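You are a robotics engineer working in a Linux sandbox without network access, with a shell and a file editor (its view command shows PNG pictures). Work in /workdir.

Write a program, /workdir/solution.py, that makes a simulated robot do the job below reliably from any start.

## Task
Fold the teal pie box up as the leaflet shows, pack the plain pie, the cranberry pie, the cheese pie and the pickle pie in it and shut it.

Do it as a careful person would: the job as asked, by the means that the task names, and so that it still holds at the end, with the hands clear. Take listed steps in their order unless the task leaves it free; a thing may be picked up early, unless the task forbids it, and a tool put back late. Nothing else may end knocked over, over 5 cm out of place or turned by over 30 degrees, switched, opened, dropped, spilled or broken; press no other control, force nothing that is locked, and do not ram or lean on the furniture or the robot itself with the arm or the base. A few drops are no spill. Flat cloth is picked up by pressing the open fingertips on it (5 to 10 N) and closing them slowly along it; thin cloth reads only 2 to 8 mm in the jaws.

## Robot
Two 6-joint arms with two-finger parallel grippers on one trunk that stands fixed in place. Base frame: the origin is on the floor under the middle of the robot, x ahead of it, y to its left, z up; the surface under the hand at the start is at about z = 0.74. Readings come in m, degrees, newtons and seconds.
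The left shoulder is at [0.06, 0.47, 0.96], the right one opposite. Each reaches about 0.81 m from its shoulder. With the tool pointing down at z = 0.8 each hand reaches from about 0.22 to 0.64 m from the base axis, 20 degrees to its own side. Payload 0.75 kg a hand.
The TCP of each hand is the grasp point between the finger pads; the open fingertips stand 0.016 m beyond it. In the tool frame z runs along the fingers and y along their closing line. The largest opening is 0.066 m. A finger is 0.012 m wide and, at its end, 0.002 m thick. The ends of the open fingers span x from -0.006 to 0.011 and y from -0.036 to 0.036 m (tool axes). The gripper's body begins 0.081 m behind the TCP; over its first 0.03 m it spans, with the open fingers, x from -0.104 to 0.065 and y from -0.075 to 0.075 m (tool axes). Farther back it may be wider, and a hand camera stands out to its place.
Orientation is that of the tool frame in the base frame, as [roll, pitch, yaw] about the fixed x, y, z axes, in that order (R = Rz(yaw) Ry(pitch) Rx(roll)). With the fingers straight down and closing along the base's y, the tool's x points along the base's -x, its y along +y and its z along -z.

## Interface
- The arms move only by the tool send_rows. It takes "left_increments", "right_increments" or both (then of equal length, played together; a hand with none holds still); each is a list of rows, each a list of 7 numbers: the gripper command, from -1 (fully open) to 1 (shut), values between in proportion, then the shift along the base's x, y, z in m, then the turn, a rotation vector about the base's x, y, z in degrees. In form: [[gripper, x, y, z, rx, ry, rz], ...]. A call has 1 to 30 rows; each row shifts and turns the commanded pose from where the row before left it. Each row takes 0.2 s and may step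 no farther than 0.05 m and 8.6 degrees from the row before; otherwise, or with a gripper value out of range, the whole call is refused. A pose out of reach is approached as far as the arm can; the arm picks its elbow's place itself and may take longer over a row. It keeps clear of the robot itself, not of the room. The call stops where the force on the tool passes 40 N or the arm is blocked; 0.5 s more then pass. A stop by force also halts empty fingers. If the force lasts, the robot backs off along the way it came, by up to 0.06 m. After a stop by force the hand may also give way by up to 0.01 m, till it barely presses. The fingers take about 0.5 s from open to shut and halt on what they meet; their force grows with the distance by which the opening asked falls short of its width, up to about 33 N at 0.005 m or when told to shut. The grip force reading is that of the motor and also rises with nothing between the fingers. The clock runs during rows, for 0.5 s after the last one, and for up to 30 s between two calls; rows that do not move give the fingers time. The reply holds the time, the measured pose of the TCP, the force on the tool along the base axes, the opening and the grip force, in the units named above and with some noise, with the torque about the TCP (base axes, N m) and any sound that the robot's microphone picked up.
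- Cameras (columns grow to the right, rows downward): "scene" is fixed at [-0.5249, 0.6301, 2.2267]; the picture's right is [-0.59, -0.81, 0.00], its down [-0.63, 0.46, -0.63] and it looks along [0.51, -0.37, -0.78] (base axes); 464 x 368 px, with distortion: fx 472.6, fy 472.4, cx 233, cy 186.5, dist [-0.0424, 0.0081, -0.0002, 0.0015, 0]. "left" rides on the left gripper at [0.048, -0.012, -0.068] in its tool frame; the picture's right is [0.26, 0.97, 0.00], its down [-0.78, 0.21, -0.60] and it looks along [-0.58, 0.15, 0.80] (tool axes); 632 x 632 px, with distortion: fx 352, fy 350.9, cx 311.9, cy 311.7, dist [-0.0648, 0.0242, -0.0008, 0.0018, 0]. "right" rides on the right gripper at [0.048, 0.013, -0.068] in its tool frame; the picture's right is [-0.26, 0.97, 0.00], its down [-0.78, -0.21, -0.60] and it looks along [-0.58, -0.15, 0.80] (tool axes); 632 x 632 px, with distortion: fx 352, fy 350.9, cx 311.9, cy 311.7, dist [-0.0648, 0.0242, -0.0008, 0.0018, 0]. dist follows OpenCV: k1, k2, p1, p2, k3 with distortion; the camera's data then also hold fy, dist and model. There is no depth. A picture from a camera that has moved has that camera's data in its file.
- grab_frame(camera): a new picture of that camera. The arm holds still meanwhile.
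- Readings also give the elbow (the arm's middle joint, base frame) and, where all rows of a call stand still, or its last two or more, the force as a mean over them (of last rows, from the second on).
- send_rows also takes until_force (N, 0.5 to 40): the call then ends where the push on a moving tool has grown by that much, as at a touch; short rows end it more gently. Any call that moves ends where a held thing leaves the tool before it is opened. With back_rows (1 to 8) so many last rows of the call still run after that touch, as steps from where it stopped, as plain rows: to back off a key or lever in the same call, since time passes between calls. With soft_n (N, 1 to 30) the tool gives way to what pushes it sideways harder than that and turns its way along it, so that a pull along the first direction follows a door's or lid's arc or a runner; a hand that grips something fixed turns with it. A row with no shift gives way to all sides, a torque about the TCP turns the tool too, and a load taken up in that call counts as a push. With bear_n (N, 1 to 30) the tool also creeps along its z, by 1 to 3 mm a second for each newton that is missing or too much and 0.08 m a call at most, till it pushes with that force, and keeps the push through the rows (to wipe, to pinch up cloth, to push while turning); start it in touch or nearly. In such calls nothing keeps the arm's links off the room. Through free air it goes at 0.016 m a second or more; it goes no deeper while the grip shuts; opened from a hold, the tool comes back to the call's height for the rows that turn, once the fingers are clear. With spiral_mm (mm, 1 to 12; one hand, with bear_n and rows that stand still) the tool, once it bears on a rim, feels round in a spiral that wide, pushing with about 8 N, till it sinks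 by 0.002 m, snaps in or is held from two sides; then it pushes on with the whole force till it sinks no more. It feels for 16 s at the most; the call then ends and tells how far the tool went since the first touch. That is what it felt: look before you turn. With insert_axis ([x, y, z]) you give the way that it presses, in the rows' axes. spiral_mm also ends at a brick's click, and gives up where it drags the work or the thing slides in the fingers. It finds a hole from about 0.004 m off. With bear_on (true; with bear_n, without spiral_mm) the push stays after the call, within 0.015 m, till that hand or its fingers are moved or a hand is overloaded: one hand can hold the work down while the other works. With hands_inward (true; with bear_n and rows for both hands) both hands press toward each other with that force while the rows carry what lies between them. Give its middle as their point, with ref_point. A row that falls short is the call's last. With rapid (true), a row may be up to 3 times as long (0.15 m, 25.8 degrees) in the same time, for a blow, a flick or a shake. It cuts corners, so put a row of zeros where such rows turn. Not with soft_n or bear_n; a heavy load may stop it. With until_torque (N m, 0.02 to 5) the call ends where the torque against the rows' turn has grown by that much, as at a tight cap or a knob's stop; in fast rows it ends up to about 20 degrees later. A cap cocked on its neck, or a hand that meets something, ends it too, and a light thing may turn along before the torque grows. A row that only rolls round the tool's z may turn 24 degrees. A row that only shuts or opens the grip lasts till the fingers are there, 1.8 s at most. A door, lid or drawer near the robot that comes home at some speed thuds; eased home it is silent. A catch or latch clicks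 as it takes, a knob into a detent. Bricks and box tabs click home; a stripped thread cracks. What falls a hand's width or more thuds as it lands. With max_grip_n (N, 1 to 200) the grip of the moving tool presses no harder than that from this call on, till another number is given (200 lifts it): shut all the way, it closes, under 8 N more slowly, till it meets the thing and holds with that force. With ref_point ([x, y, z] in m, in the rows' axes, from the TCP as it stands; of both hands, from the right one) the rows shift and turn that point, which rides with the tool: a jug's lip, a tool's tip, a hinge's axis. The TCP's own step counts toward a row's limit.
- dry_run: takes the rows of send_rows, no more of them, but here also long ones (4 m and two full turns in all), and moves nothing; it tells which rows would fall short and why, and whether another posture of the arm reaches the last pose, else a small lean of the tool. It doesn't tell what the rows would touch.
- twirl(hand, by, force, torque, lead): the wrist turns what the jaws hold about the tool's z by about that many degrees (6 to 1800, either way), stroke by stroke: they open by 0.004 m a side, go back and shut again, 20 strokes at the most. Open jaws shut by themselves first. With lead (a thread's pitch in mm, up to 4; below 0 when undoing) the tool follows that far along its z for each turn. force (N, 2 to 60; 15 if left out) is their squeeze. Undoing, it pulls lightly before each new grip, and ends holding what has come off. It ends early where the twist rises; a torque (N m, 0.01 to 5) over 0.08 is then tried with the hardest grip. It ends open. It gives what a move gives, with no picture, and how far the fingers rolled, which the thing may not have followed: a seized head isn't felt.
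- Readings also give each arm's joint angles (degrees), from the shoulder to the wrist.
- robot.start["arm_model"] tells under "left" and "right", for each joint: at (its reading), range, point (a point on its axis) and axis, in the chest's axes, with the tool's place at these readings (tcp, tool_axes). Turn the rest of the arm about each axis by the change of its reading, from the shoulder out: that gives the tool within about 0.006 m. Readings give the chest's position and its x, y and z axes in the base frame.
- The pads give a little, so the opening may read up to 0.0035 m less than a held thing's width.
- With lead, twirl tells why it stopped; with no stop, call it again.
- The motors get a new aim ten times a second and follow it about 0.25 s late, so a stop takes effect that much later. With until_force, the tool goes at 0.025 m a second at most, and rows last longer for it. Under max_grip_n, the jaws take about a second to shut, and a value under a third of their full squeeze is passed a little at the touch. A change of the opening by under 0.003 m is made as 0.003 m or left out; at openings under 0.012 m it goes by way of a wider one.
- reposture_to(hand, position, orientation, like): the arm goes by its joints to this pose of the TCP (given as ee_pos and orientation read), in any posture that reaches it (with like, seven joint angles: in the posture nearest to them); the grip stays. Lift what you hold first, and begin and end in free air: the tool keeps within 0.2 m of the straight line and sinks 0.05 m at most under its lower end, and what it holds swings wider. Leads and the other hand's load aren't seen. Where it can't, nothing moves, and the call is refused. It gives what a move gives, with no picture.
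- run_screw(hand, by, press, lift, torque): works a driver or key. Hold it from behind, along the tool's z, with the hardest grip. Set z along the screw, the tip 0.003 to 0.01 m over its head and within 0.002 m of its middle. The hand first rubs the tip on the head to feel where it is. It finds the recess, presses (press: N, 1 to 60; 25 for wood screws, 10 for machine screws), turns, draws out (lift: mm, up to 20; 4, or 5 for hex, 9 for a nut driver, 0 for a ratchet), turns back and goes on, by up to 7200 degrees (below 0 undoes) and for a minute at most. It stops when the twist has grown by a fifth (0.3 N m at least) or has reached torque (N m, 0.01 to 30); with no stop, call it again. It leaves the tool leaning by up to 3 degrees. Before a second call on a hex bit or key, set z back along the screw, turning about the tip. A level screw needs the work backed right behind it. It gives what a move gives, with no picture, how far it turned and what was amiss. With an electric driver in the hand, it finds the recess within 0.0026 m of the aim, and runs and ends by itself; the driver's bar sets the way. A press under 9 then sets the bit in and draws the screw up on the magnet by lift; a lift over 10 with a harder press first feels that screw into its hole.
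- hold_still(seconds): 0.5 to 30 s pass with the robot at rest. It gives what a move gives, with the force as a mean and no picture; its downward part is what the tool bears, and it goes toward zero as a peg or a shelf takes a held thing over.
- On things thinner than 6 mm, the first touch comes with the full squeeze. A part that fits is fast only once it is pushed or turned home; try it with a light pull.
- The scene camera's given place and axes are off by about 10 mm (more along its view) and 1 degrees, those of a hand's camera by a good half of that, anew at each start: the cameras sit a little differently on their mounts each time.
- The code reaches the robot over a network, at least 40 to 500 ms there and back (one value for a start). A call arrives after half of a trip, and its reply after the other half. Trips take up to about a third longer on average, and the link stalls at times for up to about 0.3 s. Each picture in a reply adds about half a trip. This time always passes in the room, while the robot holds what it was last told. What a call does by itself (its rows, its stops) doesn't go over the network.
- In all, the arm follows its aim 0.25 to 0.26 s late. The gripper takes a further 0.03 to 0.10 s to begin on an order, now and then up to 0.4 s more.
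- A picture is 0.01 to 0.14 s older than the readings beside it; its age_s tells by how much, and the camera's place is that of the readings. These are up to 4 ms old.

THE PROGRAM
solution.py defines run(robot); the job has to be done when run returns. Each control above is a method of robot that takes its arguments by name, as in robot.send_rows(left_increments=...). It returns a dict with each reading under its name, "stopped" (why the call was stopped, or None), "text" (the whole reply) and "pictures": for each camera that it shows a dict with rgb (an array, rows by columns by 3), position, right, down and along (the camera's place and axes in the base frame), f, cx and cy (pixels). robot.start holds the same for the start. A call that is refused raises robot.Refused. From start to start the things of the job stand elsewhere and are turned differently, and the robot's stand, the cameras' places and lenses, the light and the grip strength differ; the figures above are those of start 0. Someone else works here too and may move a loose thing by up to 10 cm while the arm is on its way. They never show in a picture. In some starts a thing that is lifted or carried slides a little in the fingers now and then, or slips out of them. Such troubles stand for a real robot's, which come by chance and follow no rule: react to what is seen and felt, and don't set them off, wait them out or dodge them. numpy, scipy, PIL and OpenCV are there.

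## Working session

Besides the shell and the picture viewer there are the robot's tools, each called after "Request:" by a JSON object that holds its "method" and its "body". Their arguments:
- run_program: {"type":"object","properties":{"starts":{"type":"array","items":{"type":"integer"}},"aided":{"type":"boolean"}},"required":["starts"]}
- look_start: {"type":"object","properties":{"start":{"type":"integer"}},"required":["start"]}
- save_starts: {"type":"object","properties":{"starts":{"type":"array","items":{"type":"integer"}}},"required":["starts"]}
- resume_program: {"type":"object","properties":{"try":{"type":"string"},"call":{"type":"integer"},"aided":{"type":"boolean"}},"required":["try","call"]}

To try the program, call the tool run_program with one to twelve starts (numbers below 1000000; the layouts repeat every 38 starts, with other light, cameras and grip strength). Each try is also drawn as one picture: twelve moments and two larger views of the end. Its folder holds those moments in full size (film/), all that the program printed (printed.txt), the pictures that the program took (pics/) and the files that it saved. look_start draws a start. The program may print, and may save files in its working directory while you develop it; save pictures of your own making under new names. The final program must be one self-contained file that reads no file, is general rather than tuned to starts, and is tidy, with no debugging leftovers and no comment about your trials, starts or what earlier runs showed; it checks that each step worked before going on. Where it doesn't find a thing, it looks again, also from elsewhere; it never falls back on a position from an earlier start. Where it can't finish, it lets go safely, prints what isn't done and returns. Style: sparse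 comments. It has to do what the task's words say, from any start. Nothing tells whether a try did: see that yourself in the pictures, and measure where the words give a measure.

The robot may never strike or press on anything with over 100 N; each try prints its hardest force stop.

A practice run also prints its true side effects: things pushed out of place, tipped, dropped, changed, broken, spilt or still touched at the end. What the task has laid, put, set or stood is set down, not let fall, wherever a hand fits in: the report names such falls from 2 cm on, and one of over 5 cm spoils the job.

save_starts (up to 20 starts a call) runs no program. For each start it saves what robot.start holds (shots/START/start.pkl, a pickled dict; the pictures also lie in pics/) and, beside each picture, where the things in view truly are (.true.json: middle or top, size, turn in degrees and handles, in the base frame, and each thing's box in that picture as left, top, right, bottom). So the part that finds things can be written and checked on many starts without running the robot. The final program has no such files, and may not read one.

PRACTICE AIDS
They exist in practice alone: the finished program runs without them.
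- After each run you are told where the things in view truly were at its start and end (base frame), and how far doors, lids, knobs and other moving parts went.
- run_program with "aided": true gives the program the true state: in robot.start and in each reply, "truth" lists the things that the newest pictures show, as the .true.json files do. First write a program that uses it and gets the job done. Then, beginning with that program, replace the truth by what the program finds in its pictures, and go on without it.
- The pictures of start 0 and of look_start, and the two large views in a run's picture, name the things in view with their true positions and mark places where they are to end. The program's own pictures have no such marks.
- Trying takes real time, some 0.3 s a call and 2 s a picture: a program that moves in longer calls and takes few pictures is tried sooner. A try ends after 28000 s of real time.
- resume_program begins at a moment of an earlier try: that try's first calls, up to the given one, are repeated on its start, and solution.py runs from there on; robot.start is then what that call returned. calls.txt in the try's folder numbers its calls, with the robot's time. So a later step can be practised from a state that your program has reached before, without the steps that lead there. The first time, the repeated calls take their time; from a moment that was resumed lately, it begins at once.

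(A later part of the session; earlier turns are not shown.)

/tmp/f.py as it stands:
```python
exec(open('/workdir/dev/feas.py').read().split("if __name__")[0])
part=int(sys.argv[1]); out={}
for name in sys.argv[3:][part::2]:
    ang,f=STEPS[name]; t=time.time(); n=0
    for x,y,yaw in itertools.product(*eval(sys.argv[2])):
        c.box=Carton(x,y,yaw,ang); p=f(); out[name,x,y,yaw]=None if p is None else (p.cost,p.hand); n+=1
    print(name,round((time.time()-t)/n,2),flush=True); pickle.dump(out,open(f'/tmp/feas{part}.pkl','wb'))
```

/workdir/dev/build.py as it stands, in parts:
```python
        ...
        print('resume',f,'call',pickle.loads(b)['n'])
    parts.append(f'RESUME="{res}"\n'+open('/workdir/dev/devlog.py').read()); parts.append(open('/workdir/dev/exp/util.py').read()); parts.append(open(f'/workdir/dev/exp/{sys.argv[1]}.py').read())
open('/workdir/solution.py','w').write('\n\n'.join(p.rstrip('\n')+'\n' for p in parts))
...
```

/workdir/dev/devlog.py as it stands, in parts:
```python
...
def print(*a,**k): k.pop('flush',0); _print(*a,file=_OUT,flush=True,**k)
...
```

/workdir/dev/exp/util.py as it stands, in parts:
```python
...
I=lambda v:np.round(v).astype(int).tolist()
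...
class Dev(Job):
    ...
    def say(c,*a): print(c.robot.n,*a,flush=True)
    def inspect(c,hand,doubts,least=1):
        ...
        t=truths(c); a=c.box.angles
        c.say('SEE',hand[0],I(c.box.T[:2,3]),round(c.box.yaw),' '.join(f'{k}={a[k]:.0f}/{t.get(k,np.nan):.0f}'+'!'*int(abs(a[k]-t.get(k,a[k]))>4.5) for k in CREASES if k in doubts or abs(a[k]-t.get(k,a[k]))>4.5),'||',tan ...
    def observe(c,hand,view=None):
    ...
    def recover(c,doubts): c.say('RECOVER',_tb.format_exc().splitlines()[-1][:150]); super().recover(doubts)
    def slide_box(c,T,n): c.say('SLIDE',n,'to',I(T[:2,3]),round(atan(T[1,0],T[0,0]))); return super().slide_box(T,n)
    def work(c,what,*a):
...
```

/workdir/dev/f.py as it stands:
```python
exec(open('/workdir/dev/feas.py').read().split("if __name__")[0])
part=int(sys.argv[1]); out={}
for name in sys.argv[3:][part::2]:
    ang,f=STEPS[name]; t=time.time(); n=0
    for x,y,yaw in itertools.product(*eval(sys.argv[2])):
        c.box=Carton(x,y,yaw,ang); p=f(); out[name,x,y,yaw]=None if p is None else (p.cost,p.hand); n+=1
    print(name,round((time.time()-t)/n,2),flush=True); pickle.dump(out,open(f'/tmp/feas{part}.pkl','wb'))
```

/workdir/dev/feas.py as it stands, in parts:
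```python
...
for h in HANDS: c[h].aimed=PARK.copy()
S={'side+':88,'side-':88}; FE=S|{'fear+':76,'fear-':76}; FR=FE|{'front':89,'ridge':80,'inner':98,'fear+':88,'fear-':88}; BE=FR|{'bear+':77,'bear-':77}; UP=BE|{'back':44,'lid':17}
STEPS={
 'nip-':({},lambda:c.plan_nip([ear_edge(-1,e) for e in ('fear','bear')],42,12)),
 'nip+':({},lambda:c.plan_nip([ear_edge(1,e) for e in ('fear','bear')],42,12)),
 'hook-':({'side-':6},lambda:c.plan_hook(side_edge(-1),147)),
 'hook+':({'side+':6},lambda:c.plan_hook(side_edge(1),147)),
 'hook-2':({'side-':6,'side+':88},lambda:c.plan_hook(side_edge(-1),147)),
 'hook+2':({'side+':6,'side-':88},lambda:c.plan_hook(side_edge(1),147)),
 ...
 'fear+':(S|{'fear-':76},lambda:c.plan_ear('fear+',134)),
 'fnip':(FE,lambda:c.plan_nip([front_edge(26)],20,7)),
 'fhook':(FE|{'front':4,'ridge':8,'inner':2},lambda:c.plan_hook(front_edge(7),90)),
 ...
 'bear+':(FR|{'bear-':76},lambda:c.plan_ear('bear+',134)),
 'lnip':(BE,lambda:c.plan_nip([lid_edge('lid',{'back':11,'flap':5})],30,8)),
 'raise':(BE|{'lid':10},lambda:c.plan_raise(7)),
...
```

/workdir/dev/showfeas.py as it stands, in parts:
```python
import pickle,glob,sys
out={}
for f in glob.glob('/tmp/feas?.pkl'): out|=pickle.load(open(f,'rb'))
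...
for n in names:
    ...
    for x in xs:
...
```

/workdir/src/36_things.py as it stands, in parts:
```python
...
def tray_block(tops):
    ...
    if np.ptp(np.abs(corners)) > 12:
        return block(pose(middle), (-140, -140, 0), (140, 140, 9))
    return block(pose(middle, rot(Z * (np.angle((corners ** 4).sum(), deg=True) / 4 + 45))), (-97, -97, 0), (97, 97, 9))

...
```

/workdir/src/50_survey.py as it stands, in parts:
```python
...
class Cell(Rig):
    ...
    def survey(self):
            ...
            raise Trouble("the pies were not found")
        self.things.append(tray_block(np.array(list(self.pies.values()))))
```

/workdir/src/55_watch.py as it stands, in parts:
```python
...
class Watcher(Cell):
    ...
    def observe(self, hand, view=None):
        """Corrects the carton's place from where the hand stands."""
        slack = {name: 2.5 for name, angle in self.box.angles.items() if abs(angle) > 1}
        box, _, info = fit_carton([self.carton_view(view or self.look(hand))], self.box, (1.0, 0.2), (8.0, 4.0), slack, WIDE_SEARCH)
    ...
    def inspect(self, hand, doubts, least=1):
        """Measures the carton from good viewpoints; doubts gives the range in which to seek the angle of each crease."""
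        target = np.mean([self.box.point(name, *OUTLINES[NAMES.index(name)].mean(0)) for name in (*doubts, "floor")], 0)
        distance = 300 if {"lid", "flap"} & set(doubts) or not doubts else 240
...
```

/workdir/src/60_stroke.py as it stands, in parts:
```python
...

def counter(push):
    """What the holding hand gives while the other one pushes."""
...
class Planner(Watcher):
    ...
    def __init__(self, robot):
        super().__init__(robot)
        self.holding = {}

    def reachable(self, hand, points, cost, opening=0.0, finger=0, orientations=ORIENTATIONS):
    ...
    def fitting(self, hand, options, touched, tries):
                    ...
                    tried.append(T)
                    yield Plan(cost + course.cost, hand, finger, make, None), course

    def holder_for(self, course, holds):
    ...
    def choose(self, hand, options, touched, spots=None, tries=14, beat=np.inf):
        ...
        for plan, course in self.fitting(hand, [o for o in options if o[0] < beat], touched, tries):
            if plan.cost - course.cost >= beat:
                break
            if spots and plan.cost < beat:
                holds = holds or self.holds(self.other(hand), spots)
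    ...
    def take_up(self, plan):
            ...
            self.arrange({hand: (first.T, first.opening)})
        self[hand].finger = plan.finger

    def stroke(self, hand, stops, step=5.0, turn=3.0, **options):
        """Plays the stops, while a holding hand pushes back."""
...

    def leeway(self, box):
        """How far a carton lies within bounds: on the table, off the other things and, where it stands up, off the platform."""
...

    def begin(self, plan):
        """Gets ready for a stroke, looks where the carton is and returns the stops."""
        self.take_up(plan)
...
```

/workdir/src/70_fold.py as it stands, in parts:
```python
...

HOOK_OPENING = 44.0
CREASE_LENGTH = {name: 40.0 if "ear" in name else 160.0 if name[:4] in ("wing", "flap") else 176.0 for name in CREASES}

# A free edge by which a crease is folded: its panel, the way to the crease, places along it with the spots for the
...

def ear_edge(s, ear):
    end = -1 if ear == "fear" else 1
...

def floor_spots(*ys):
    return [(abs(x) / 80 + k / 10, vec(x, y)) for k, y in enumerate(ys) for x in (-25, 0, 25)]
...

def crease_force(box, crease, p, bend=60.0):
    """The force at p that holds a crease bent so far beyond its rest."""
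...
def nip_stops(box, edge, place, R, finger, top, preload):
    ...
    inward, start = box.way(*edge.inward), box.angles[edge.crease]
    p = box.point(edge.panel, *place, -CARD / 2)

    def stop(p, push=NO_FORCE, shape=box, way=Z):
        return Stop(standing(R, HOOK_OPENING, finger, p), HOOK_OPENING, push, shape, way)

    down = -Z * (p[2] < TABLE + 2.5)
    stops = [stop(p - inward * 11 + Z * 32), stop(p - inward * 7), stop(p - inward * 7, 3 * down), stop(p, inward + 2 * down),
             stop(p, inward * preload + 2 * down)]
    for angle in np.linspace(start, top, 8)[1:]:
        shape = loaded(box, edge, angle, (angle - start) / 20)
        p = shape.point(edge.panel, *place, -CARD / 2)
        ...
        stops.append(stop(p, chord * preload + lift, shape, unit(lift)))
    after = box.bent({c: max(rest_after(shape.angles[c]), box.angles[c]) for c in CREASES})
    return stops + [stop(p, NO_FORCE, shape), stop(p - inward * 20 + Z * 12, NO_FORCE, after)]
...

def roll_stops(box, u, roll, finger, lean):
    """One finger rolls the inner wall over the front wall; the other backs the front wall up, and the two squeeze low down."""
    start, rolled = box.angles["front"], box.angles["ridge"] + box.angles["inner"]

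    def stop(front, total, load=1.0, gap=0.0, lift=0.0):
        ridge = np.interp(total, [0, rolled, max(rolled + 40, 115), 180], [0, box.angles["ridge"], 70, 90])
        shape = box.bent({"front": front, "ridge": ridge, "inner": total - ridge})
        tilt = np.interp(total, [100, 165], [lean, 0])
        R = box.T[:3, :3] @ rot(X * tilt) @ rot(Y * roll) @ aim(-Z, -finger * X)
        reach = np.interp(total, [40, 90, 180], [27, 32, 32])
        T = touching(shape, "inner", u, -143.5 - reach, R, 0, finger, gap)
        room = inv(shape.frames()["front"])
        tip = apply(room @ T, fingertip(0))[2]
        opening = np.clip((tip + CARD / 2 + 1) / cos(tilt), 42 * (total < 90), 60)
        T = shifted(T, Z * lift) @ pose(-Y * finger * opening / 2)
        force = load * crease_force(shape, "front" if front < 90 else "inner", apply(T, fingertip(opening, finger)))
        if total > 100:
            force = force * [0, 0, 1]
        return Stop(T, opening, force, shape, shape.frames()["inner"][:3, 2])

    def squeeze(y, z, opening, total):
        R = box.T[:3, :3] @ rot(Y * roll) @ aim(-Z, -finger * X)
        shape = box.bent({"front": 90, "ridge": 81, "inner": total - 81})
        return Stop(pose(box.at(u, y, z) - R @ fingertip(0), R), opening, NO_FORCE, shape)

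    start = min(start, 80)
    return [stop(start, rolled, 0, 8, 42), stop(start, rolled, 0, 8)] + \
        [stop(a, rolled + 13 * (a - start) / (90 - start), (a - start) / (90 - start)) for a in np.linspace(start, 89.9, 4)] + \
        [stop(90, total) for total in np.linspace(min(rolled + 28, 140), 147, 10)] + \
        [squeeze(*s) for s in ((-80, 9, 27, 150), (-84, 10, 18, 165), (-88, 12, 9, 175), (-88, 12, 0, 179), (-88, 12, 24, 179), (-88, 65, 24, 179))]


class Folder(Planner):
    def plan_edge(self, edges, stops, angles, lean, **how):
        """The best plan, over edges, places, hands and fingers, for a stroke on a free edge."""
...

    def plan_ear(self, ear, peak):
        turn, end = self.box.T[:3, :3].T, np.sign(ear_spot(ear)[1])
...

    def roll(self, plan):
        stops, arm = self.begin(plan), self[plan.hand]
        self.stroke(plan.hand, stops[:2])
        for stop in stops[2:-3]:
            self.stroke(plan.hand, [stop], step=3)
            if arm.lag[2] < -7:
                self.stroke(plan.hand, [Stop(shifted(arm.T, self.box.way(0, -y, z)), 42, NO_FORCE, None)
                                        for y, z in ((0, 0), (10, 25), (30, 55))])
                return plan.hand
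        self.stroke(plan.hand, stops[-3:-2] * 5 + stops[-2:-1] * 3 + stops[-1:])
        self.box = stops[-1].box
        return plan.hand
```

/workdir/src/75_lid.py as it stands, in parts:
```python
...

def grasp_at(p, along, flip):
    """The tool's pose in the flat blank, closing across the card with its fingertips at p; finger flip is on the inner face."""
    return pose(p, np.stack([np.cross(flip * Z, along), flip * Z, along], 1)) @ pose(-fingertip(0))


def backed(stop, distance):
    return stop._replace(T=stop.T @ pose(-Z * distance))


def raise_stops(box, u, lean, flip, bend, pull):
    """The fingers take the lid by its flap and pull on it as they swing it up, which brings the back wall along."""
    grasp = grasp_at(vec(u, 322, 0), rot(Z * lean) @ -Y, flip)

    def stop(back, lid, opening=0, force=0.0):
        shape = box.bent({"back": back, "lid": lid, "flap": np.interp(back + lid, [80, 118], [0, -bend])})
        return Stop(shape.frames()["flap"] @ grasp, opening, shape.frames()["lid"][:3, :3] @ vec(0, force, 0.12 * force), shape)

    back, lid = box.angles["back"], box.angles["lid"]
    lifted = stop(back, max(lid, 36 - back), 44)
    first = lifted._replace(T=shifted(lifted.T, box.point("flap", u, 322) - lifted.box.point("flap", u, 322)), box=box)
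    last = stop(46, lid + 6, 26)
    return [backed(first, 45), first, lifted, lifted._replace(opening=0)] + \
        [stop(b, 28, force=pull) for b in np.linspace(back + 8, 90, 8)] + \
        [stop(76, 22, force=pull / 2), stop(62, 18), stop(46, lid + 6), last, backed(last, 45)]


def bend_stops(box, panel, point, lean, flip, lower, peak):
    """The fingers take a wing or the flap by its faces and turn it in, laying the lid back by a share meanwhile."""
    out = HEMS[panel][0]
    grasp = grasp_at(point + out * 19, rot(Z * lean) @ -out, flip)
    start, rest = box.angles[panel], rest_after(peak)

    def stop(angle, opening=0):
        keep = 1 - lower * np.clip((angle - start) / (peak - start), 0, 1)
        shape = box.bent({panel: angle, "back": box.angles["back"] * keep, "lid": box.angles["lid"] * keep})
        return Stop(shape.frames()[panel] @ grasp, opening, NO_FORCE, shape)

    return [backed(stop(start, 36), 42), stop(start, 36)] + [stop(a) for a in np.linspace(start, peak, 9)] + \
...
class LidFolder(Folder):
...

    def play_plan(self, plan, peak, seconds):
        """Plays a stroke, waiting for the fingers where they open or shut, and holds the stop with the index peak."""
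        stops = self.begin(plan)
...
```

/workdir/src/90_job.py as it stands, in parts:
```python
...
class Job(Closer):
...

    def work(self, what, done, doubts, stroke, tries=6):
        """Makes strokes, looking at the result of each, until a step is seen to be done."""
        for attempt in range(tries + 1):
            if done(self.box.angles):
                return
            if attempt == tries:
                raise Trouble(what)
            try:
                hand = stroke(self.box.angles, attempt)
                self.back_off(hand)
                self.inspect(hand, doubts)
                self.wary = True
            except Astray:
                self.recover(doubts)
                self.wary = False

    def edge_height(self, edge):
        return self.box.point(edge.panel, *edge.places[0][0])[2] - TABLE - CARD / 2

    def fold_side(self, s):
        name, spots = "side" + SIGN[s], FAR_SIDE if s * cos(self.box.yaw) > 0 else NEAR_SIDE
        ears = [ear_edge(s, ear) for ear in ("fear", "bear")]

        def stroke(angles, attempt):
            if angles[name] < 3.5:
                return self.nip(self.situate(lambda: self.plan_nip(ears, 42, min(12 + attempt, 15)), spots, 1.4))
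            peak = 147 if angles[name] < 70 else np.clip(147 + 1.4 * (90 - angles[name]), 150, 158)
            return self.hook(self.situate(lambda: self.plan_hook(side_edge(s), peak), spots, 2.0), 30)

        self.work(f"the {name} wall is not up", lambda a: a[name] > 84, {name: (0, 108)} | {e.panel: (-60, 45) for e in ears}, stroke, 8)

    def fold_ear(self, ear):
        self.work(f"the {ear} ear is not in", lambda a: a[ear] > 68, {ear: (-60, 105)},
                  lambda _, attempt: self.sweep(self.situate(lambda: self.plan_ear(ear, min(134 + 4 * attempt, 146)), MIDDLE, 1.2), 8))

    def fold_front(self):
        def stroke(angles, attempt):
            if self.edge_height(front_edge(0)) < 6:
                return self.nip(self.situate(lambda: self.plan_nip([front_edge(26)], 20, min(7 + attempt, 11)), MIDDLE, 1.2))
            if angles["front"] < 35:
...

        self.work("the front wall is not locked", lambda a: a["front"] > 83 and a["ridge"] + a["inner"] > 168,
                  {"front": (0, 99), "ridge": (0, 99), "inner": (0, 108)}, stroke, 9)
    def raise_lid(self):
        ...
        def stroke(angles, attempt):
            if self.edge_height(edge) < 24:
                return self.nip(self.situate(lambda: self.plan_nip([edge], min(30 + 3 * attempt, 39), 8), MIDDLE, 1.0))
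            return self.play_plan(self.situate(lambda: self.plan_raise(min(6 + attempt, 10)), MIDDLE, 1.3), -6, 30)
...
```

```bash
cd /workdir && cp -r src /tmp/src_059 && python3 - <<'EOF'
import re
def sub(path, old, new, count=1):
    s=open(path).read(); assert old in s, (path, old[:60]); open(path,'w').write(s.replace(old,new,count))
def cut(path, a, b, new=''):
    s=open(path).read(); i=s.index(a); j=s.index(b,i) if b else len(s); open(path,'w').write(s[:i]+new+s[j:])
S,F,L,J='src/60_stroke.py','src/70_fold.py','src/75_lid.py','src/90_job.py'

# ---- planner
cut(L,'def grasp_at','def raise_stops')
cut(L,'\n    def play_plan',None)
sub(S,'def counter(push):','''def grasp_at(p, along, flip):
    """The tool's pose in the flat blank, closing across the card with its fingertips at p; finger flip is on the inner face."""
    return pose(p, np.stack([np.cross(flip * Z, along), flip * Z, along], 1)) @ pose(-fingertip(0))


def backed(stop, distance):
    return stop._replace(T=stop.T @ pose(-Z * distance))


def on_the_way(box, target):
    count = 4 + int(np.linalg.norm(rotvec(target @ inv(box.T))) / 12)
    return [box.moved(blend(box.T, target, t)) for t in np.linspace(0, 1, count)]


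def drag_stops(box, target, hold):
    """The open fingertips, pressed on the flat blank, drag it to a place."""
    way, force = on_the_way(box, target), DRAG_FORCE * (0.3 * unit((target - box.T)[:3, 3]) - Z)

    def stop(shape, height, push=NO_FORCE):
        return Stop(shifted(shape.T @ hold, Z * height), MAX_OPEN, push, shape)

    return [stop(box, 45), stop(box, 0), stop(box, 0, -Z * DRAG_FORCE)] + [stop(shape, 0, force) for shape in way] + \\
        [stop(way[-1], height) for height in (0, 12, 45)]


def shove_stops(box, target, s, v, lean, flip):
    """The fingers take a standing side from above and set the carton down in a pose."""
    grasp, way = grasp_at(vec(s * 107, v, 0), rot(Z * lean) @ X * -s, flip), on_the_way(box, target)

    def stop(shape, opening, height=0.0):
        return Stop(shifted(shape.frames()["side" + SIGN[s]] @ grasp, Z * height), opening, NO_FORCE, shape)

    return [stop(box, 26, 45), stop(box, 26), stop(box, 0)] + [stop(shape, 0, 3) for shape in way] + \\
        [stop(way[-1], 0), stop(way[-1], 26), stop(way[-1], 26, 45)]


def counter(push):''')
sub(S,'        self.holding = {}\n','        self.holding, self.in_vain, self.last_way = {}, [], None\n')
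sub(S,'''                    yield Plan(cost + course.cost, hand, finger, make, None), course
''','''                    again = sum((hand, finger) == way[:2] and np.linalg.norm(rotvec(stops[0].T @ way[2])) < 20 for way in self.in_vain)
                    yield Plan(cost + course.cost + 0.7 * again, hand, finger, make, None), course
''')
sub(S,'''            if plan.cost - course.cost >= beat:
                break
''','''            if plan.cost - course.cost >= beat + 0.7 * len(self.in_vain):
                break
''')
sub(S,'''        self[hand].finger = plan.finger
''','''        self[hand].finger, self.last_way = plan.finger, (hand, plan.finger, inv(first.T))
''')
cut(S,'    def leeway(self','    def begin(self','''    def play_plan(self, plan, peak=0, seconds=0):
        """Plays a stroke, waiting for the fingers where they open or shut, and holds the stop with the index peak."""
        stops = self.begin(plan)
        for part in (stops[:peak + 1], stops[peak + 1:]):
            batch = []
            for stop in part:
                if abs(stop.opening - (batch[-1].opening if batch else self[plan.hand].grip)) > 18:
                    self.stroke(plan.hand, batch + [stop] * 3, step=6, turn=4)
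                    batch = []
                else:
                    batch.append(stop)
            if batch:
                self.stroke(plan.hand, batch, step=6, turn=4)
            self.pause(seconds)
            seconds = 0
        self.box = stops[-1].box
        return plan.hand

    def upright_sides(self):
        return [s for s in SIGN if self.box.angles["side" + SIGN[s]] > 70]

    def leeway(self, box):
        """How far a carton lies within bounds: on the table, off the other things and, where it stands up, off the platform."""
        P = box.outline()
        return min(gap_to_blocks(P, 0, self.things + [pie_block(top) for top in self.pies.values()]).min() - 20,
                   P[P[:, 2] > TABLE + 20, 0].min(initial=np.inf) - 190, P[:, 0].min() - 60, box.T[0, 3] - self.table_edge - 50)

    def places(self, spots):
        """Poses to which the carton can be brought, those nearest to one of the spots (x, y, yaw) first."""
        here, scale = vec(*self.box.T[:2, 3], self.box.yaw), vec(35, 60, 13)
        if cos(here[2]) < 0:
            spots = [(x, -y, 180 - yaw) for x, y, yaw in spots]
        yaws = np.arange(-32, 33, 8.0) + 180 * (cos(here[2]) < 0) if self.upright_sides() else here[2:]
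        grid = lattice(np.arange(280, 501, 15.0), np.arange(-200, 261, 20.0), yaws)

        def apart(a, b):
            return np.linalg.norm(np.c_[(a - b)[:, :2], wrap((a - b)[:, 2])] / scale, axis=1)

        tried, least = here[None], min(self.leeway(self.box), 0)
        for place in grid[np.argsort(np.min([apart(grid, spot) for spot in spots], 0) + 0.1 * apart(grid, here))]:
            box = self.box.moved(Carton(*place).T)
            if apart(tried, place).min() > 0.75 and self.leeway(box) >= 0 and \\
                    all(self.leeway(shape) >= least - 8 for shape in on_the_way(self.box, box.T)[1:-1]):
                tried = np.vstack([tried, place])
                yield box

    def plan_slide(self, target):
        """A plan to bring the carton to a pose: by a side if one is up, else by dragging it."""
        if self.upright_sides():
            return self.best_of([(hand, [(abs(v - 30) / 150 + (lean / 70) ** 2, 0, lambda box, how=(s, v, lean, flip): shove_stops(box, target, *how))
                                         for v in (30, 0, -30, 55) for lean in range(-48, 49, 12) for flip in (-1, 1)], ["side" + SIGN[s]], None, 9)
                                 for s in self.upright_sides() for hand in HANDS])
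        spots = [(abs(x) / 150 + abs(y - 45) / 150, vec(x, y)) for x in (-30, 0, 30) for y in (45, 0, 80, -45)]
        return self.best_of([(hand, [(k, 0, lambda box, hold=hold: drag_stops(box, target, hold)) for k, hold in self.hold_options(hand, spots, target)],
                              self.box.lying(), None, 8) for hand in HANDS])

    def slide_box(self, target):
        """Brings the carton to a pose. False if neither hand can."""
        plan = self.plan_slide(target)
        if plan:
            for hand in HANDS:
                self.let_go(hand)
            self.park(self.other(plan.hand))
            self.inspect(self.play_plan(plan), {})
        return plan is not None

    def situate(self, planner, spots, good):
        """A plan for a stroke. Where the best one costs more than good, the carton is first brought to a better place."""
        plan = planner()
        for slack in (0.35, 0.8, np.inf):
            if plan and plan.cost < good + slack:
                return plan
            here, better, bar = self.box, [], plan.cost - 0.35 if plan else np.inf
            for count, self.box in enumerate(list(islice(self.places(spots), 30))):
                trial = planner()
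                if trial and trial.cost < bar:
                    better, bar = [self.box.T] + better, trial.cost
                if min(bar, plan.cost if plan else np.inf) < good + 0.08 * count:
                    break
            self.box = here
            if not any(map(self.slide_box, better)):
                break
            plan = planner()
        if plan is None:
            raise Astray("no way to reach the carton")
        return plan

''')
s=open(S).read(); i=s.index('\n    def begin(self'); b=s[i:]; s=s[:i]
j=s.index('    def stroke(self'); s=s[:j]+b.lstrip('\n').rstrip('\n')+'\n\n'+s[j:]; open(S,'w').write(s.rstrip('\n')+'\n')

# ---- folding
cut(F,'def ear_edge','def floor_spots')
sub(F,'''def crease_force(''','''def nip_cost(box, inward, finger):
    """The lowest corner of the fingertip has to meet the edge first: a higher one slips over it."""
    corner = -np.sign(ORIENTATIONS[:, 2:, 0]) * ORIENTATIONS[:, :, 0] * TIP_WIDTH
    ahead = corner @ box.way(*inward)
    return np.where((ahead > 0.9) & (corner[:, 2] < -0.9), pad_cost(box, inward, finger, 14) + ((ahead - 1.8) / 4) ** 2, np.inf)


def hook_cost(box, inward, finger):
    return pad_cost(box, inward, finger, 25)


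def crease_force(''')
sub(F,'''    p = box.point(edge.panel, *place, -CARD / 2)

    def stop(p, push=NO_FORCE, shape=box, way=Z):
        return Stop(standing(R, HOOK_OPENING, finger, p), HOOK_OPENING, push, shape, way)

    down = -Z * (p[2] < TABLE + 2.5)
    stops = [stop(p - inward * 11 + Z * 32), stop(p - inward * 7), stop(p - inward * 7, 3 * down), stop(p, inward + 2 * down),
             stop(p, inward * preload + 2 * down)]
''','''    p = box.point(edge.panel, *place, -CARD / 2)
    gap = max(p[2] - TABLE, 0)
    under, down = min(gap, 7) * (0.25 * inward - Z), -Z * (gap < 7)

    def stop(p, push=NO_FORCE, shape=box, way=Z):
        return Stop(standing(R, HOOK_OPENING, finger, p + under), HOOK_OPENING, push, shape, way)

    stops = [stop(p - inward * 11 + Z * 36), stop(p - inward * 7), stop(p - inward * 7, 3 * down), stop(p, inward + 2 * down),
             stop(p, inward * preload + 2 * down)]
''')
sub(F,"max(rest_after(shape.angles[c]), box.angles[c]) for c in CREASES})","max(rest_after(shape.angles[c]), box.angles[c]) for c in (edge.crease, *edge.flex)})")
cut(F,'def roll_stops','class Folder','''def roll_stops(box, u, roll, finger, lean):
    """One finger rolls the inner wall over the front wall; the other backs the front wall up, and the two squeeze low down."""
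    start, rolled = min(box.angles["front"], 80), box.angles["ridge"] + box.angles["inner"]
    astride = rolled > 65

    def stop(front, total, load=1.0, gap=0.0, lift=0.0):
        ridge = np.interp(total, [0, rolled, max(rolled + 40, 115), 180], [0, box.angles["ridge"], 70, 90])
        shape = box.bent({"front": front, "ridge": ridge, "inner": total - ridge})
        tilt = np.interp(total, [100, 165], [lean, 0])
        R = box.T[:3, :3] @ rot(X * (tilt + (90 - front) * astride)) @ rot(Y * roll) @ aim(-Z, -finger * X)
        T = touching(shape, "inner", u, -143.5 - np.interp(total, [40, 90], [27, 32]), R, 0, finger, gap)
        height = apply(inv(shape.frames()["front"]) @ T, fingertip(0))[2]
        opening = np.clip((height + CARD / 2 + 1) / cos(tilt) + gap, 42 * (total < 90 and not astride), 62)
        T = shifted(T, lift * (-R[:, 2] if astride else Z)) @ pose(-Y * finger * opening / 2)
        force = load * crease_force(shape, "front" if front < 90 else "inner", apply(T, fingertip(opening, finger)))
        return Stop(T, opening, force * [0, 0, 1] if total > 100 and front == 90 else force, shape)

    def squeeze(y, z, opening):
        R = box.T[:3, :3] @ rot(Y * roll) @ aim(-Z, -finger * X)
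        return Stop(pose(box.at(u, y, z) - R @ fingertip(0), R), opening, NO_FORCE, box.bent(LOCKED))

    last = [squeeze(*s) for s in ((-81, 12, 25), (-84, 10, 18), (-88, 11, 0), (-88, 11, 24), (-88, 65, 24))]
    if rolled > 150 and start == 80:
        return [squeeze(-81, 65, 36), squeeze(-81, 20, 34)] + last
    rolled = min(rolled, 130)
    return [stop(start, rolled, 0, 8, 42), stop(start, rolled, 0, 8)] + \\
        [stop(a, rolled + 13 * (a - start) / (90 - start), (a - start) / (90 - start)) for a in np.linspace(start, 89.9, 4)] + \\
        [stop(90, total) for total in np.linspace(min(rolled + 28, 144), 147, 10 - int(rolled / 18))] + last


''')
sub(F,'HOOK_OPENING = 44.0\n','HOOK_OPENING = 44.0\nLOCKED = {"front": 89.5, "ridge": 81.5, "inner": 98.0} | {name + n: 90.0 for name in ("side", "fear") for n in SIGN.values()}\n')
cut(F,'    def plan_edge','    def plan_ear','''    def plan_edge(self, edge, stops, angles, cost, **how):
        """The best plan, over places, hands and fingers, for a stroke on a free edge."""
        groups, turn = [], self.box.T[:3, :3].T
        for (place, spots), hand in product(edge.places, HANDS):
            points = [loaded(self.box, edge, a, a != angles[0]).point(edge.panel, *place) for a in angles]
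            options = [(k, finger, lambda box, R=turn @ R, finger=finger, place=place: stops(box, edge, place, box.T[:3, :3] @ R, finger, **how))
                       for finger in (1, -1) for k, R in self.reachable(hand, points, cost(self.box, edge.inward, finger), HOOK_OPENING, finger)]
            groups.append((hand, options, [edge.panel, edge.crease], spots))
        return self.best_of(groups)

    def plan_nip(self, edge, top, preload):
        return self.plan_edge(edge, nip_stops, (0, top), nip_cost, top=top, preload=preload)

    def plan_hook(self, edge, peak):
        start = self.box.angles[edge.crease]
        return self.plan_edge(edge, hook_stops, (start, (start + peak) / 2, peak), hook_cost, peak=peak)

''')
cut(F,'    def roll(self, plan)',None,'''    def roll(self, plan):
        """Rolls the inner wall in and squeezes it till its tabs click home or the double wall is as thin as it gets."""
        stops, arm, self.heard = self.begin(plan), self[plan.hand], ""
        self.stroke(plan.hand, stops[:2])
        for stop in stops[2:-3]:
            self.stroke(plan.hand, [stop], step=3)
            if arm.lag[2] < (-7 if stop.push.any() else -13):
                self.stroke(plan.hand, [Stop(shifted(arm.T, self.box.way(0, -y, z)), 46, NO_FORCE, None)
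                                        for y, z in ((0, 0), (10, 25), (30, 55))])
                return plan.hand
        for attempt in range(3):
            self.stroke(plan.hand, stops[-4:-3] * 4 * (attempt > 0) + [stops[-3]._replace(push=-Z * 4 * attempt)] * 14)
            if "click" in self.heard or 7 < arm.opening < 9.2:
                self.fixed = {"ridge", "inner"}
                break
        self.stroke(plan.hand, stops[-2:-1] * 4 + stops[-1:])
        self.box = stops[-1].box
        return plan.hand
''')
sub('src/55_watch.py','        self.wary = True\n','        self.wary, self.fixed = True, set()\n')
sub('src/55_watch.py','''        target = np.mean([self.box.point(name''','''        doubts = {crease: span for crease, span in doubts.items() if crease not in self.fixed}
        target = np.mean([self.box.point(name''')
sub('src/55_watch.py','if abs(angle) > 1}','if abs(angle) > 1 and name not in self.fixed}')

# ---- job
cut(J,'    def work(self','    def fold_ear','''    def work(self, what, done, doubts, stroke, tries=6):
        """Makes strokes, looking at the result of each, until a step is seen to be done."""
        self.in_vain = []
        for attempt in range(tries + 1):
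            before = self.box.angles
            if done(before):
                return
            if attempt == tries:
                raise Trouble(what)
            try:
                hand = stroke(before, attempt)
                self.back_off(hand)
                self.inspect(hand, doubts)
                self.wary = True
            except Astray:
                self.recover(doubts)
                self.wary = False
            gained = sum(abs(self.box.angles[crease] - before[crease]) for crease in doubts) > 5
            self.in_vain = [] if gained or self.last_way is None else self.in_vain + [self.last_way]

    def edge_height(self, edge):
        return self.box.point(edge.panel, *edge.places[0][0])[2] - TABLE - CARD / 2

    def fold_side(self, s):
        edge, spots = side_edge(s), FAR_SIDE if s * cos(self.box.yaw) > 0 else NEAR_SIDE

        def stroke(angles, attempt):
            angle = angles[edge.crease]
            if angle < 6:
                return self.nip(self.situate(lambda: self.plan_nip(edge, 36, 14), spots, 1.4))
            peak = 147 if angle < 70 else np.clip(147 + 1.4 * (90 - angle), 150, 158)
            return self.hook(self.situate(lambda: self.plan_hook(edge, peak), spots, 2.0), 30)

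        self.work(f"the {edge.crease} wall is not up", lambda a: a[edge.crease] > 84,
                  {edge.crease: (0, 108)} | {ear + SIGN[s]: (-60, 20) for ear in ("fear", "bear")}, stroke, 9)

''')
sub(J,'''            if self.edge_height(front_edge(0)) < 6:
                return self.nip(self.situate(lambda: self.plan_nip([front_edge(26)], 20, min(7 + attempt, 11)), MIDDLE, 1.2))''','''            self.fixed = set()
            if self.edge_height(front_edge(0)) < 6:
                return self.nip(self.situate(lambda: self.plan_nip(front_edge(26), 20, min(11 + attempt, 14)), MIDDLE, 1.2))''')
sub(J,'''lambda a: a["front"] > 83 and a["ridge"] + a["inner"] > 168,''','''lambda a: self.fixed and a["front"] > 80,''')
sub(J,'self.plan_nip([edge], min(30','self.plan_nip(edge, min(30')
sub('src/50_survey.py','''        self.things.append(tray_block(np.array(list(self.pies.values()))))''','''        self.things.append(tray_block(np.array(list(self.pies.values()))))
        self.table_edge = min(self.table_edge, min(top[0] for top in self.pies.values()) - 50)''')
sub('dev/exp/util.py',"def slide_box(c,T,n): c.say('SLIDE',n,'to',I(T[:2,3]),round(atan(T[1,0],T[0,0]))); return super().slide_box(T,n)","def slide_box(c,T): c.say('SLIDE to',I(T[:2,3]),round(atan(T[1,0],T[0,0]))); return super().slide_box(T)")
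sub('dev/exp/util.py',"for k in CREASES if k in doubts or","for k in CREASES if k in doubts and k not in c.fixed or")
EOF
grep -n "TIP_WIDTH\|^TIP_X\|MAX_OPEN =" src/3*.py | head; grep -n "play_plan" src/*.py | cut -c1-140
```

```text
src/35_find.py:3:TIP_X, TIP_Z, TIP_WIDTH, TIP_THICK, MAX_OPEN = 3.1, 16.0, 9.6, 2.6, 66.0
src/35_find.py:10:    a, b = TIP_X - TIP_WIDTH / 2, TIP_X + TIP_WIDTH / 2
src/60_stroke.py:303:    def play_plan(self, plan, peak=0, seconds=0):
src/60_stroke.py:366:            self.inspect(self.play_plan(plan), {})
src/90_job.py:80:            return self.play_plan(self.situate(lambda: self.plan_raise(min(6 + attempt, 10)), MIDDLE, 1.3), -6, 30)
src/90_job.py:87:                return self.play_plan(self.situate(lambda: self.plan_bend(panel, bend + 2 * attempt), MIDDLE, 1.4), -6, 3)
src/90_job.py:88:            return self.play_plan(self.situate(lambda: self.plan_clamp(panel, min(160 + 2 * attempt, 168)), MIDDLE, 1.4), -
```

```bash
cd /workdir && cat > dev/dry.py <<'EOF'
"""dry.py LAYOUTS... : plans the whole job without a robot (env FROM=step resumes the cached state)"""
exec(open('/workdir/dev/lib.py').read())
import time
LAY=pickle.load(open('/workdir/dev/layouts.pkl','rb'))
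class R: start=pickle.load(open(f'/workdir/shots/27/start.pkl','rb')); Refused=Exception
class Dry(Job):
    def survey(c):
        b,l,t=LAY[c.k]; c.box=Carton(*b); c.things=leaflet_blocks(pose((l[0],l[1],TABLE),rot(Z*l[2])))
        tops=[vec(t[0],t[1],PIE_TOP)+rot(Z*(t[2]+a))@vec(62,0,0) for a in (45,135,225,315)]
        c.pies=dict(zip(PIES,tops)); c.things.append(tray_block(np.array(tops))); c.table_edge=min(c.box.outline()[:,0].min(),min(p[0] for p in tops)-50)
        for h in HANDS: c[h].aimed=PARK.copy()
    def did(c,tag,plan,**ang):
        c.out.append(f'{tag}{plan.cost:.1f}{plan.hand[0]}'); c.box=c.box.bent(ang); return plan.hand
    def inspect(c,*a): pass
    back_off=park=let_go=inspect
    def recover(c,d): raise Trouble('no plan')
    def nip(c,p):
        s=p.stops(c.box)[-1].box.angles; k=max(CREASES,key=lambda n:s[n]-c.box.angles[n])
        return c.did('n',p,**({k:11} if 'side' in k else dict(front=3,ridge=18) if k in('front','ridge','inner') else dict(lid=11)))
    def hook(c,p,sec):
        s=p.stops(c.box)[-1].box.angles; k=max(CREASES,key=lambda n:s[n]-c.box.angles[n])
        return c.did('h',p,**({k:90,'fear'+k[-1]:-40,'bear'+k[-1]:-40} if 'side' in k else dict(front=48,ridge=27,inner=2)))
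    def sweep(c,p,sec):
        s=p.stops(c.box)[-1].box.angles; k=max(CREASES,key=lambda n:s[n]-c.box.angles[n]); return c.did('e',p,**{k:80})
    def roll(c,p): c.fixed={'ridge','inner'}; return c.did('R',p,**LOCKED)
    def play_plan(c,p,peak=0,sec=0):
        b=p.stops(c.box)[-1].box; s=b.angles
        if peak==0: c.box=b; c.out.append(f'[{p.hand[0]}>{b.T[0,3]:.0f},{b.T[1,3]:.0f},{b.yaw:.0f}]'); return p.hand
        if sec==30: return c.did('U',p,back=43,lid=16)
        k=max(CREASES,key=lambda n:s[n]-c.box.angles[n]); return c.did('c' if sec==10 else 'b',p,**{k:96 if sec==10 else 58 if k=='flap' else 70})
    def pack(c,kind,slot):
        p=c.plan_carry(kind,slot)
        if p is None: raise Trouble('no carry')
        c.did('p',p); c.pies[kind]=c.box.at(*slot)
    def shut(c,p): return c.did('S',p,back=90,lid=90)
def make(k):
    c=Dry(R()); c.k=k; c.out=[]; return c
def load(k,i):
    c=make(k); T,a,c.pies,c.things,c.table_edge,c.fixed=pickle.load(open(f'/tmp/dry_{k}_{i}.pkl','rb')); c.box=Carton(0,0,0,a); c.box.T=T
    for h in HANDS: c[h].aimed=PARK.copy()
    return c
if __name__=='__main__':
    first,last=int(os.environ.get('FROM',0)),int(os.environ.get('TO',99))
    for k in map(int,sys.argv[1:]):
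        if first and not os.path.exists(f'/tmp/dry_{k}_{first-1}.pkl'): continue
        c=load(k,first-1) if first else make(k); t=time.time()
        for i,(name,step) in list(enumerate(c.steps()))[first:last+1]:
            try: step()
            except Trouble as e: c.out.append(f'FAIL {i} {e}'); break
            pickle.dump((c.box.T,c.box.angles,c.pies,c.things,c.table_edge,c.fixed),open(f'/tmp/dry_{k}_{i}.pkl','wb'))
        print(k,np.round(LAY[k][0]).astype(int),' '.join(c.out),f'{time.time()-t:.0f}s',flush=True)
EOF
export OMP_NUM_THREADS=1 OPENBLAS_NUM_THREADS=1; (TO=7 timeout 550 python3 dev/dry.py 27 11 2 > /tmp/d0 2>&1 & TO=7 timeout 550 python3 dev/dry.py 20 8 24 > /tmp/d1 2>&1; wait); cat /tmp/d0 /tmp/d1
```

```text
27 [365  60 -12] n1.9r h2.2r [l>415,40,-8] n1.6r h2.5r e1.2r e1.1r n1.2r h0.9r R0.8r [l>355,40,-0] e1.0l [l>385,40,-0] e1.4l n1.0l U1.3l [l>355,40,-0] b1.1l c0.8l b0.9l [l>355,0,8] c1.6l b0.9l 124s
11 [320 141  11] n1.6l h1.5l [l>400,160,16] n1.4r h2.1r [l>325,140,0] e1.7r [l>370,140,16] e1.2r n1.2r h0.9r [l>355,60,0] R0.8r e1.0l [l>385,40,0] e1.4l n1.0l U1.3l b1.1l c0.9l b1.0l c1.8l b1.0l 83s
2 [469  39   8] [l>340,80,8] n1.7l h1.6l [l>400,100,16] n1.5r [l>415,80,32] h1.6r [l>355,80,-0] e1.3r [l>370,100,8] e1.0r n1.1r h0.8r R1.2r e1.3l [l>385,40,0] e1.4l n1.0l U1.3l [l>355,40,0] b1.1l c0.8l b0.9l [l>355,0,8] c1.6l b0.9l 167s
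20 [405  61  -8] [l>325,80,-8] n1.8l h1.8l [l>400,60,24] n1.5r [l>430,60,24] h2.1r [l>355,40,-0] e1.1r [l>370,60,8] e1.1r n1.0r h0.8r R0.9r e1.0l [l>385,40,0] e1.4l n1.0l U1.3l [l>355,40,0] b1.1l c0.8l b0.9l [l>355,0,8] c1.6l b0.9l 175s
8 [274  69  31] n1.4l h1.2l [l>355,-20,32] n2.1r h2.5r [r>340,0,8] e1.0r [l>355,40,8] e1.2r n1.0r h0.7r R0.8r e1.0l [l>385,100,16] e3.1l n1.1l U1.5l b1.3l c1.2l b1.2l [l>355,0,8] c1.6l b0.9l 124s
24 [323 184  -7] n1.7l h2.0l [l>325,240,32] n1.9r h4.5r [l>355,180,-8] e2.2r [l>385,180,0] e1.8r n1.4r h1.3r [l>355,80,8] R0.9r e1.0l [l>370,100,0] e2.2l n1.1l U1.6l b1.2l c1.1l [l>355,80,8] b1.2l [l>370,100,0] c1.3l b1.0l 155s
```

```bash
cd /workdir && cat > /tmp/t.py <<'EOF'
__name__='x'
exec(open('/workdir/dev/dry.py').read())
c=load(27,7); ang=c.box.angles; print({k:round(v) for k,v in ang.items()}, c.pies)
for x,y,w in [(355,0,8),(355,40,0),(382,70,0),(340,-20,0),(340,-60,0),(370,-40,-10),(320,0,0)]:
    c.box=Carton(x,y,w,ang); t=time.time(); p=c.plan_shut(); out=[p and round(p.cost,1)]; before=dict(c.pies)
    for kind,slot in zip(PIES,c.slots()):
        p=c.plan_carry(kind,slot); out.append(p and f'{p.cost:.1f}{p.hand[0]}'); c.pies[kind]=c.box.at(*slot)
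    c.pies=before; print(x,y,w,round(c.leeway(c.box)),out,round(time.time()-t,1))
EOF
python3 /tmp/t.py
```

```text
{'front': 90, 'ridge': 82, 'inner': 98, 'back': 43, 'lid': 16, 'flap': 58, 'side+': 90, 'fear+': 90, 'bear+': 80, 'wing+': 96, 'side-': 90, 'fear-': 90, 'bear-': 80, 'wing-': 96} {'plain': array([ 364.21, -273.44,  775.  ]), 'cranberry': array([ 379.44, -359.79,  775.  ]), 'cheese': array([ 465.79, -344.56,  775.  ]), 'pickle': array([ 450.56, -258.21,  775.  ])}
355 0 8 54 [np.float64(0.4), None, None, None, None] 2.1
355 40 0 77 [np.float64(0.4), None, None, None, None] 2.1
382 70 0 62 [np.float64(0.3), None, None, None, None] 2.1
340 -20 0 62 [np.float64(0.5), None, None, None, None] 2.0
340 -60 0 36 [np.float64(0.5), None, None, None, None] 2.2
370 -40 -10 40 [np.float64(0.5), None, None, None, None] 2.2
320 0 0 42 [np.float64(0.4), None, None, None, None] 2.1
```

```bash
cd /workdir && cat > /tmp/t.py <<'EOF'
__name__='x'
exec(open('/workdir/dev/dry.py').read())
c=load(27,7); ang=c.box.angles
c.box=Carton(355,0,0,ang); src=c.pies.pop('plain')
for tilt in (0,14,-14,28,-28):
    print(tilt,'pick',[(round(a,1),int(b)) for a,b in c.pie_grasps('right',src,tilt,MAX_OPEN)],'put',[(round(a,1),int(b)) for a,b in c.pie_grasps('right',c.box.at(*SLOTS[0]),tilt,PIE_WIDTH+9)])
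T=pie_grasp(src,0,0); print(T)
q=inverse('right',T); P,r=body('right',q,MAX_OPEN); n=len(BALLS)
print(q,[round(gap_to_blocks(P[0,2:],r[2:],[b]).min(),1) for b in c.fixtures])
EOF
python3 /tmp/t.py
```

```text
0 pick [] put []
14 pick [] put [(np.float64(0.7), -150), (np.float64(0.8), -135), (np.float64(0.8), -165), (np.float64(1.1), -180), (np.float64(1.3), -120)]
-14 pick [] put [(np.float64(0.6), 30), (np.float64(0.8), 15), (np.float64(1.0), 0), (np.float64(1.6), 45), (np.float64(1.8), 75)]
28 pick [] put [(np.float64(0.4), -150), (np.float64(0.6), -165), (np.float64(0.6), -135), (np.float64(0.8), -180), (np.float64(0.9), -120)]
-28 pick [] put [(np.float64(0.8), 45), (np.float64(0.9), 0), (np.float64(1.1), 30), (np.float64(1.2), 15), (np.float64(2.0), -15)]
[[   1.      0.      0.    361.11]
 [   0.     -1.      0.   -273.44]
 [   0.      0.     -1.    769.5 ]
 [   0.      0.      0.      1.  ]]
[  33.14   24.48  118.39    0.     37.13 -146.86] [np.float64(80.6), np.float64(218.8), np.float64(238.5), np.float64(4.5), np.float64(15.6), np.float64(67.5), np.float64(52.6)]
```

```bash
cd /workdir && sed -i 's/(140, 140, 9))/(140, 140, 5))/; s/(97, 97, 9))/(97, 97, 5))/' src/36_things.py && cat > /tmp/t.py <<'EOF'
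__name__='x'
exec(open('/workdir/dev/dry.py').read())
for k in map(int,sys.argv[1:]):
  c=load(k,7); ang=c.box.angles; c.things[-1]=tray_block(np.array(list(c.pies.values()))); print(k,np.mean(list(c.pies.values()),0))
  for x,y,w in [(355,0,8),(355,40,0),(382,70,0),(340,-20,0),(340,-60,0),(370,-40,-10),(320,0,0),(355,100,0)]:
    c.box=Carton(x,y,w,ang); t=time.time(); p=c.plan_shut(); out=[p and float(round(p.cost,1))]; before=dict(c.pies)
    for kind,slot in zip(PIES,c.slots()):
        p=c.plan_carry(kind,slot); out.append(p and f'{p.cost:.1f}{p.hand[0]}'); c.pies[kind]=c.box.at(*slot)
    c.pies=before; print(x,y,w,round(c.leeway(c.box)),out,round(time.time()-t,1))
EOF
(python3 /tmp/t.py 27 > /tmp/d0 & python3 /tmp/t.py 24 > /tmp/d1; wait); cat /tmp/d0 /tmp/d1
```

```text
27 [ 415. -309.  775.]
355 0 8 54 [0.4, '3.5r', '2.7r', '3.2r', '2.8r'] 6.7
355 40 0 77 [0.4, '4.1r', '3.9r', '3.4r', '2.6r'] 6.1
382 70 0 62 [0.3, '4.7r', '6.2r', '4.2r', '3.4r'] 5.4
340 -20 0 62 [0.5, '3.1r', '2.6r', '2.7r', '2.4r'] 6.2
340 -60 0 36 [0.5, '2.6r', '2.4r', '2.6r', '2.3r'] 6.9
370 -40 -10 40 [0.5, '3.1r', '2.7r', '2.7r', '2.6r'] 6.5
320 0 0 42 [0.4, '3.2r', '2.6r', '2.7r', '2.4r'] 6.9
355 100 0 77 [0.4, '4.9r', None, '4.3r', '3.7r'] 4.8
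24 [ 369. -144.  775.]
355 0 8 -32 [None, '3.4r', '2.7r', '3.3r', None] 5.6
355 40 0 -22 [0.5, '3.8l', '3.8r', '3.2r', '2.8r'] 6.2
382 70 0 -10 [0.5, '3.8l', '6.1r', '4.2r', '3.3r'] 6.6
340 -20 0 -35 [0.9, '2.9r', '2.6r', '3.1r', None] 5.8
340 -60 0 -22 [None, '3.3r', '2.5r', None, None] 5.1
370 -40 -10 -30 [0.6, '3.4r', '2.6r', None, None] 5.0
320 0 0 -36 [None, '3.3r', '2.6r', '3.1r', '2.8r'] 6.0
355 100 0 20 [0.4, '3.8l', None, '4.4r', '3.6r'] 6.0
```

```bash
cd /workdir && python3 - <<'EOF'
s=open('dev/feas.py').read()
s=s.replace("c.plan_nip([ear_edge(-1,e) for e in ('fear','bear')],42,12)","c.plan_nip(side_edge(-1),36,14)").replace("c.plan_nip([ear_edge(1,e) for e in ('fear','bear')],42,12)","c.plan_nip(side_edge(1),36,14)")
s=s.replace("'nip-':({},","'nip-':({'side+':90,'fear+':-40,'bear+':-40},").replace("'hook-2':({'side-':6,'side+':88}","'hook-2':({'side-':11,'side+':90,'fear+':-40,'bear+':-40}").replace("'hook+':({'side+':6}","'hook+':({'side+':11}")
s=s.replace("c.plan_nip([front_edge(26)],20,7)","c.plan_nip(front_edge(26),20,11)").replace("c.plan_nip([lid_edge('lid',{'back':11,'flap':5})],30,8)","c.plan_nip(lid_edge('lid',{'back':11,'flap':5}),30,8)")
s=s.replace("BE=FR|{'bear+':77,'bear-':77}","FR|={'bear+':-40,'bear-':-40}; BE=FR|{'bear+':80,'bear-':80}").replace("S={'side+':88,'side-':88}","S={'side+':90,'side-':90,'fear+':-40,'fear-':-40,'bear+':-40,'bear-':-40}")
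open('dev/feas.py','w').write(s)
EOF
export OMP_NUM_THREADS=1 OPENBLAS_NUM_THREADS=1; G="((370,400,430,460),(0,60,120),(-30,0,16,30))"; for p in 0 1; do timeout 560 python3 dev/f.py $p "$G" nip- hook-2 & done; wait; python3 dev/showfeas.py
```

```text
nip- 3.7
hook-2 8.66
nip-  rows x [370, 400, 430, 460] cols y [0, 60, 120] x yaw [-30, 0, 16, 30]
   2.1l   -  2.4r 2.1r | 2.2l   -  2.5r 1.7r | 2.3l   -  2.1r 1.7r
   1.8l 1.8r 1.9l 1.8r | 2.1l 1.9r 1.8r 1.6r | 2.2l 1.9r 1.5r 1.7r
   1.8l 1.5l 1.7r 1.8r | 2.1l 1.6r 1.5r 1.7r | 2.1l 1.5r 1.6r 1.6r
   1.8l 1.6l 1.6r 1.8r | 1.9l 1.6r 1.6r 1.8r | 2.1l 1.6r 1.5r 1.5r
hook-2  rows x [370, 400, 430, 460] cols y [0, 60, 120] x yaw [-30, 0, 16, 30]
   2.6l   -  4.2r 2.7r | 2.9l   -  3.6r 2.3r | 2.9l   -  3.6r 2.4r
   2.3l 3.9l 2.7l 2.3r | 2.9l 3.6r 2.7r 2.4r | 2.6l 3.7r 2.4r 1.8r
   2.4l 2.7l 1.9l 2.4r | 2.3r 2.3r 2.1r 1.7r | 2.6l 2.7r 2.1r 1.7r
   1.8l 2.2l 2.4l 1.8r | 2.4r 2.2r 1.9r 1.7r | 2.7r 2.2r 2.4r 2.4r
```

```bash
cd /workdir && export OMP_NUM_THREADS=1 OPENBLAS_NUM_THREADS=1; G="((340,370,400),(0,50,100),(-8,0,8))"; for p in 0 1; do timeout 570 python3 dev/f.py $p "$G" fear- fear+ bear- bear+ cw- cw+ raise roll & done; wait; python3 dev/showfeas.py
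```

```text
fear+ 0.98
fear- 1.27
bear+ 1.31
bear- 1.03
cw- 0.43
cw+ 0.48
raise 1.67
roll 1.69
fear-  rows x [340, 370, 400] cols y [0, 50, 100] x yaw [-8, 0, 8]
     -    -  1.9r |   -    -  1.8r |   -    -  1.7r
   1.9r 1.5r 1.2r | 2.1r 1.4r 1.0r | 2.6r 1.6r 1.0r
   1.4r 1.2r 1.4r | 1.3r 1.1r 1.1r | 1.4r 1.2r 1.0r
bear-  rows x [340, 370, 400] cols y [0, 50, 100] x yaw [-8, 0, 8]
   2.8l   -    -  | 2.6l   -    -  | 2.8l   -    - 
   1.9l 1.7l 1.9l | 1.7l 1.8l 2.0l | 1.8l 2.2l 2.6l
   1.4l 1.3l 1.5l | 1.5l 1.5l 1.6l | 1.7l 1.8l 3.0l
cw-  rows x [340, 370, 400] cols y [0, 50, 100] x yaw [-8, 0, 8]
   1.3l   -  2.2l | 1.1l 2.6l   -  | 1.2l 1.3l   - 
   1.1l   -  1.6l | 1.1l 1.7l   -  | 1.4l 1.3l   - 
   1.1l 2.5l   -  | 1.4l 1.4l   -  | 1.2l 1.4l 2.6l
raise  rows x [340, 370, 400] cols y [0, 50, 100] x yaw [-8, 0, 8]
   1.5l 1.4l 1.4l | 1.2l 1.2l 1.2l | 1.4l 1.4l 1.4l
   1.6l 1.5l 1.5l | 1.3l 1.3l 1.4l | 1.6l 1.6l 1.6l
   1.5l 1.6l 1.7l | 1.3l 1.3l 1.4l | 1.9l 1.4l 1.7l
fear+  rows x [340, 370, 400] cols y [0, 50, 100] x yaw [-8, 0, 8]
   0.9r 0.9r 1.0r | 0.9r 1.1r 1.3r | 1.1r 1.3r 1.9r
   0.9r 1.0r 1.2r | 1.0r 1.2r 1.6r | 1.3r 1.8r 2.7r
   1.0r 1.2r 1.5r | 1.1r 1.5r 2.4r | 1.6r 2.5r   - 
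bear+  rows x [340, 370, 400] cols y [0, 50, 100] x yaw [-8, 0, 8]
   1.1l 1.0l 0.9l | 1.0l 0.9l 0.9l | 1.1l 1.0l 1.1l
   1.3l 1.1l 0.9l | 1.1l 1.0l 1.0l | 1.1l 1.1l 1.3l
   1.6l 1.3l 1.0l | 1.3l 1.2l 1.1l | 1.3l 1.4l 2.3l
cw+  rows x [340, 370, 400] cols y [0, 50, 100] x yaw [-8, 0, 8]
   0.8l 0.7l 0.7l | 0.9l 0.8l 0.8l | 1.0l 1.0l 1.0l
   1.6l 0.8l 0.7l | 1.1l 0.9l 0.8l | 1.3l 1.1l 1.1l
   1.1l 0.9l 0.8l | 1.0l 1.0l 0.9l | 1.3l 1.3l 1.4l
roll  rows x [340, 370, 400] cols y [0, 50, 100] x yaw [-8, 0, 8]
   1.0r 0.9r 0.8r | 0.9r 0.9r 0.8r | 0.9r 0.9r 1.0r
   0.9r 0.8r 0.8r | 0.9r 0.8r 0.9r | 0.9r 1.0r 1.2r
   0.9r 0.7r 0.8r | 0.8r 0.8r 0.9r | 1.3r 1.2r 1.2r
```

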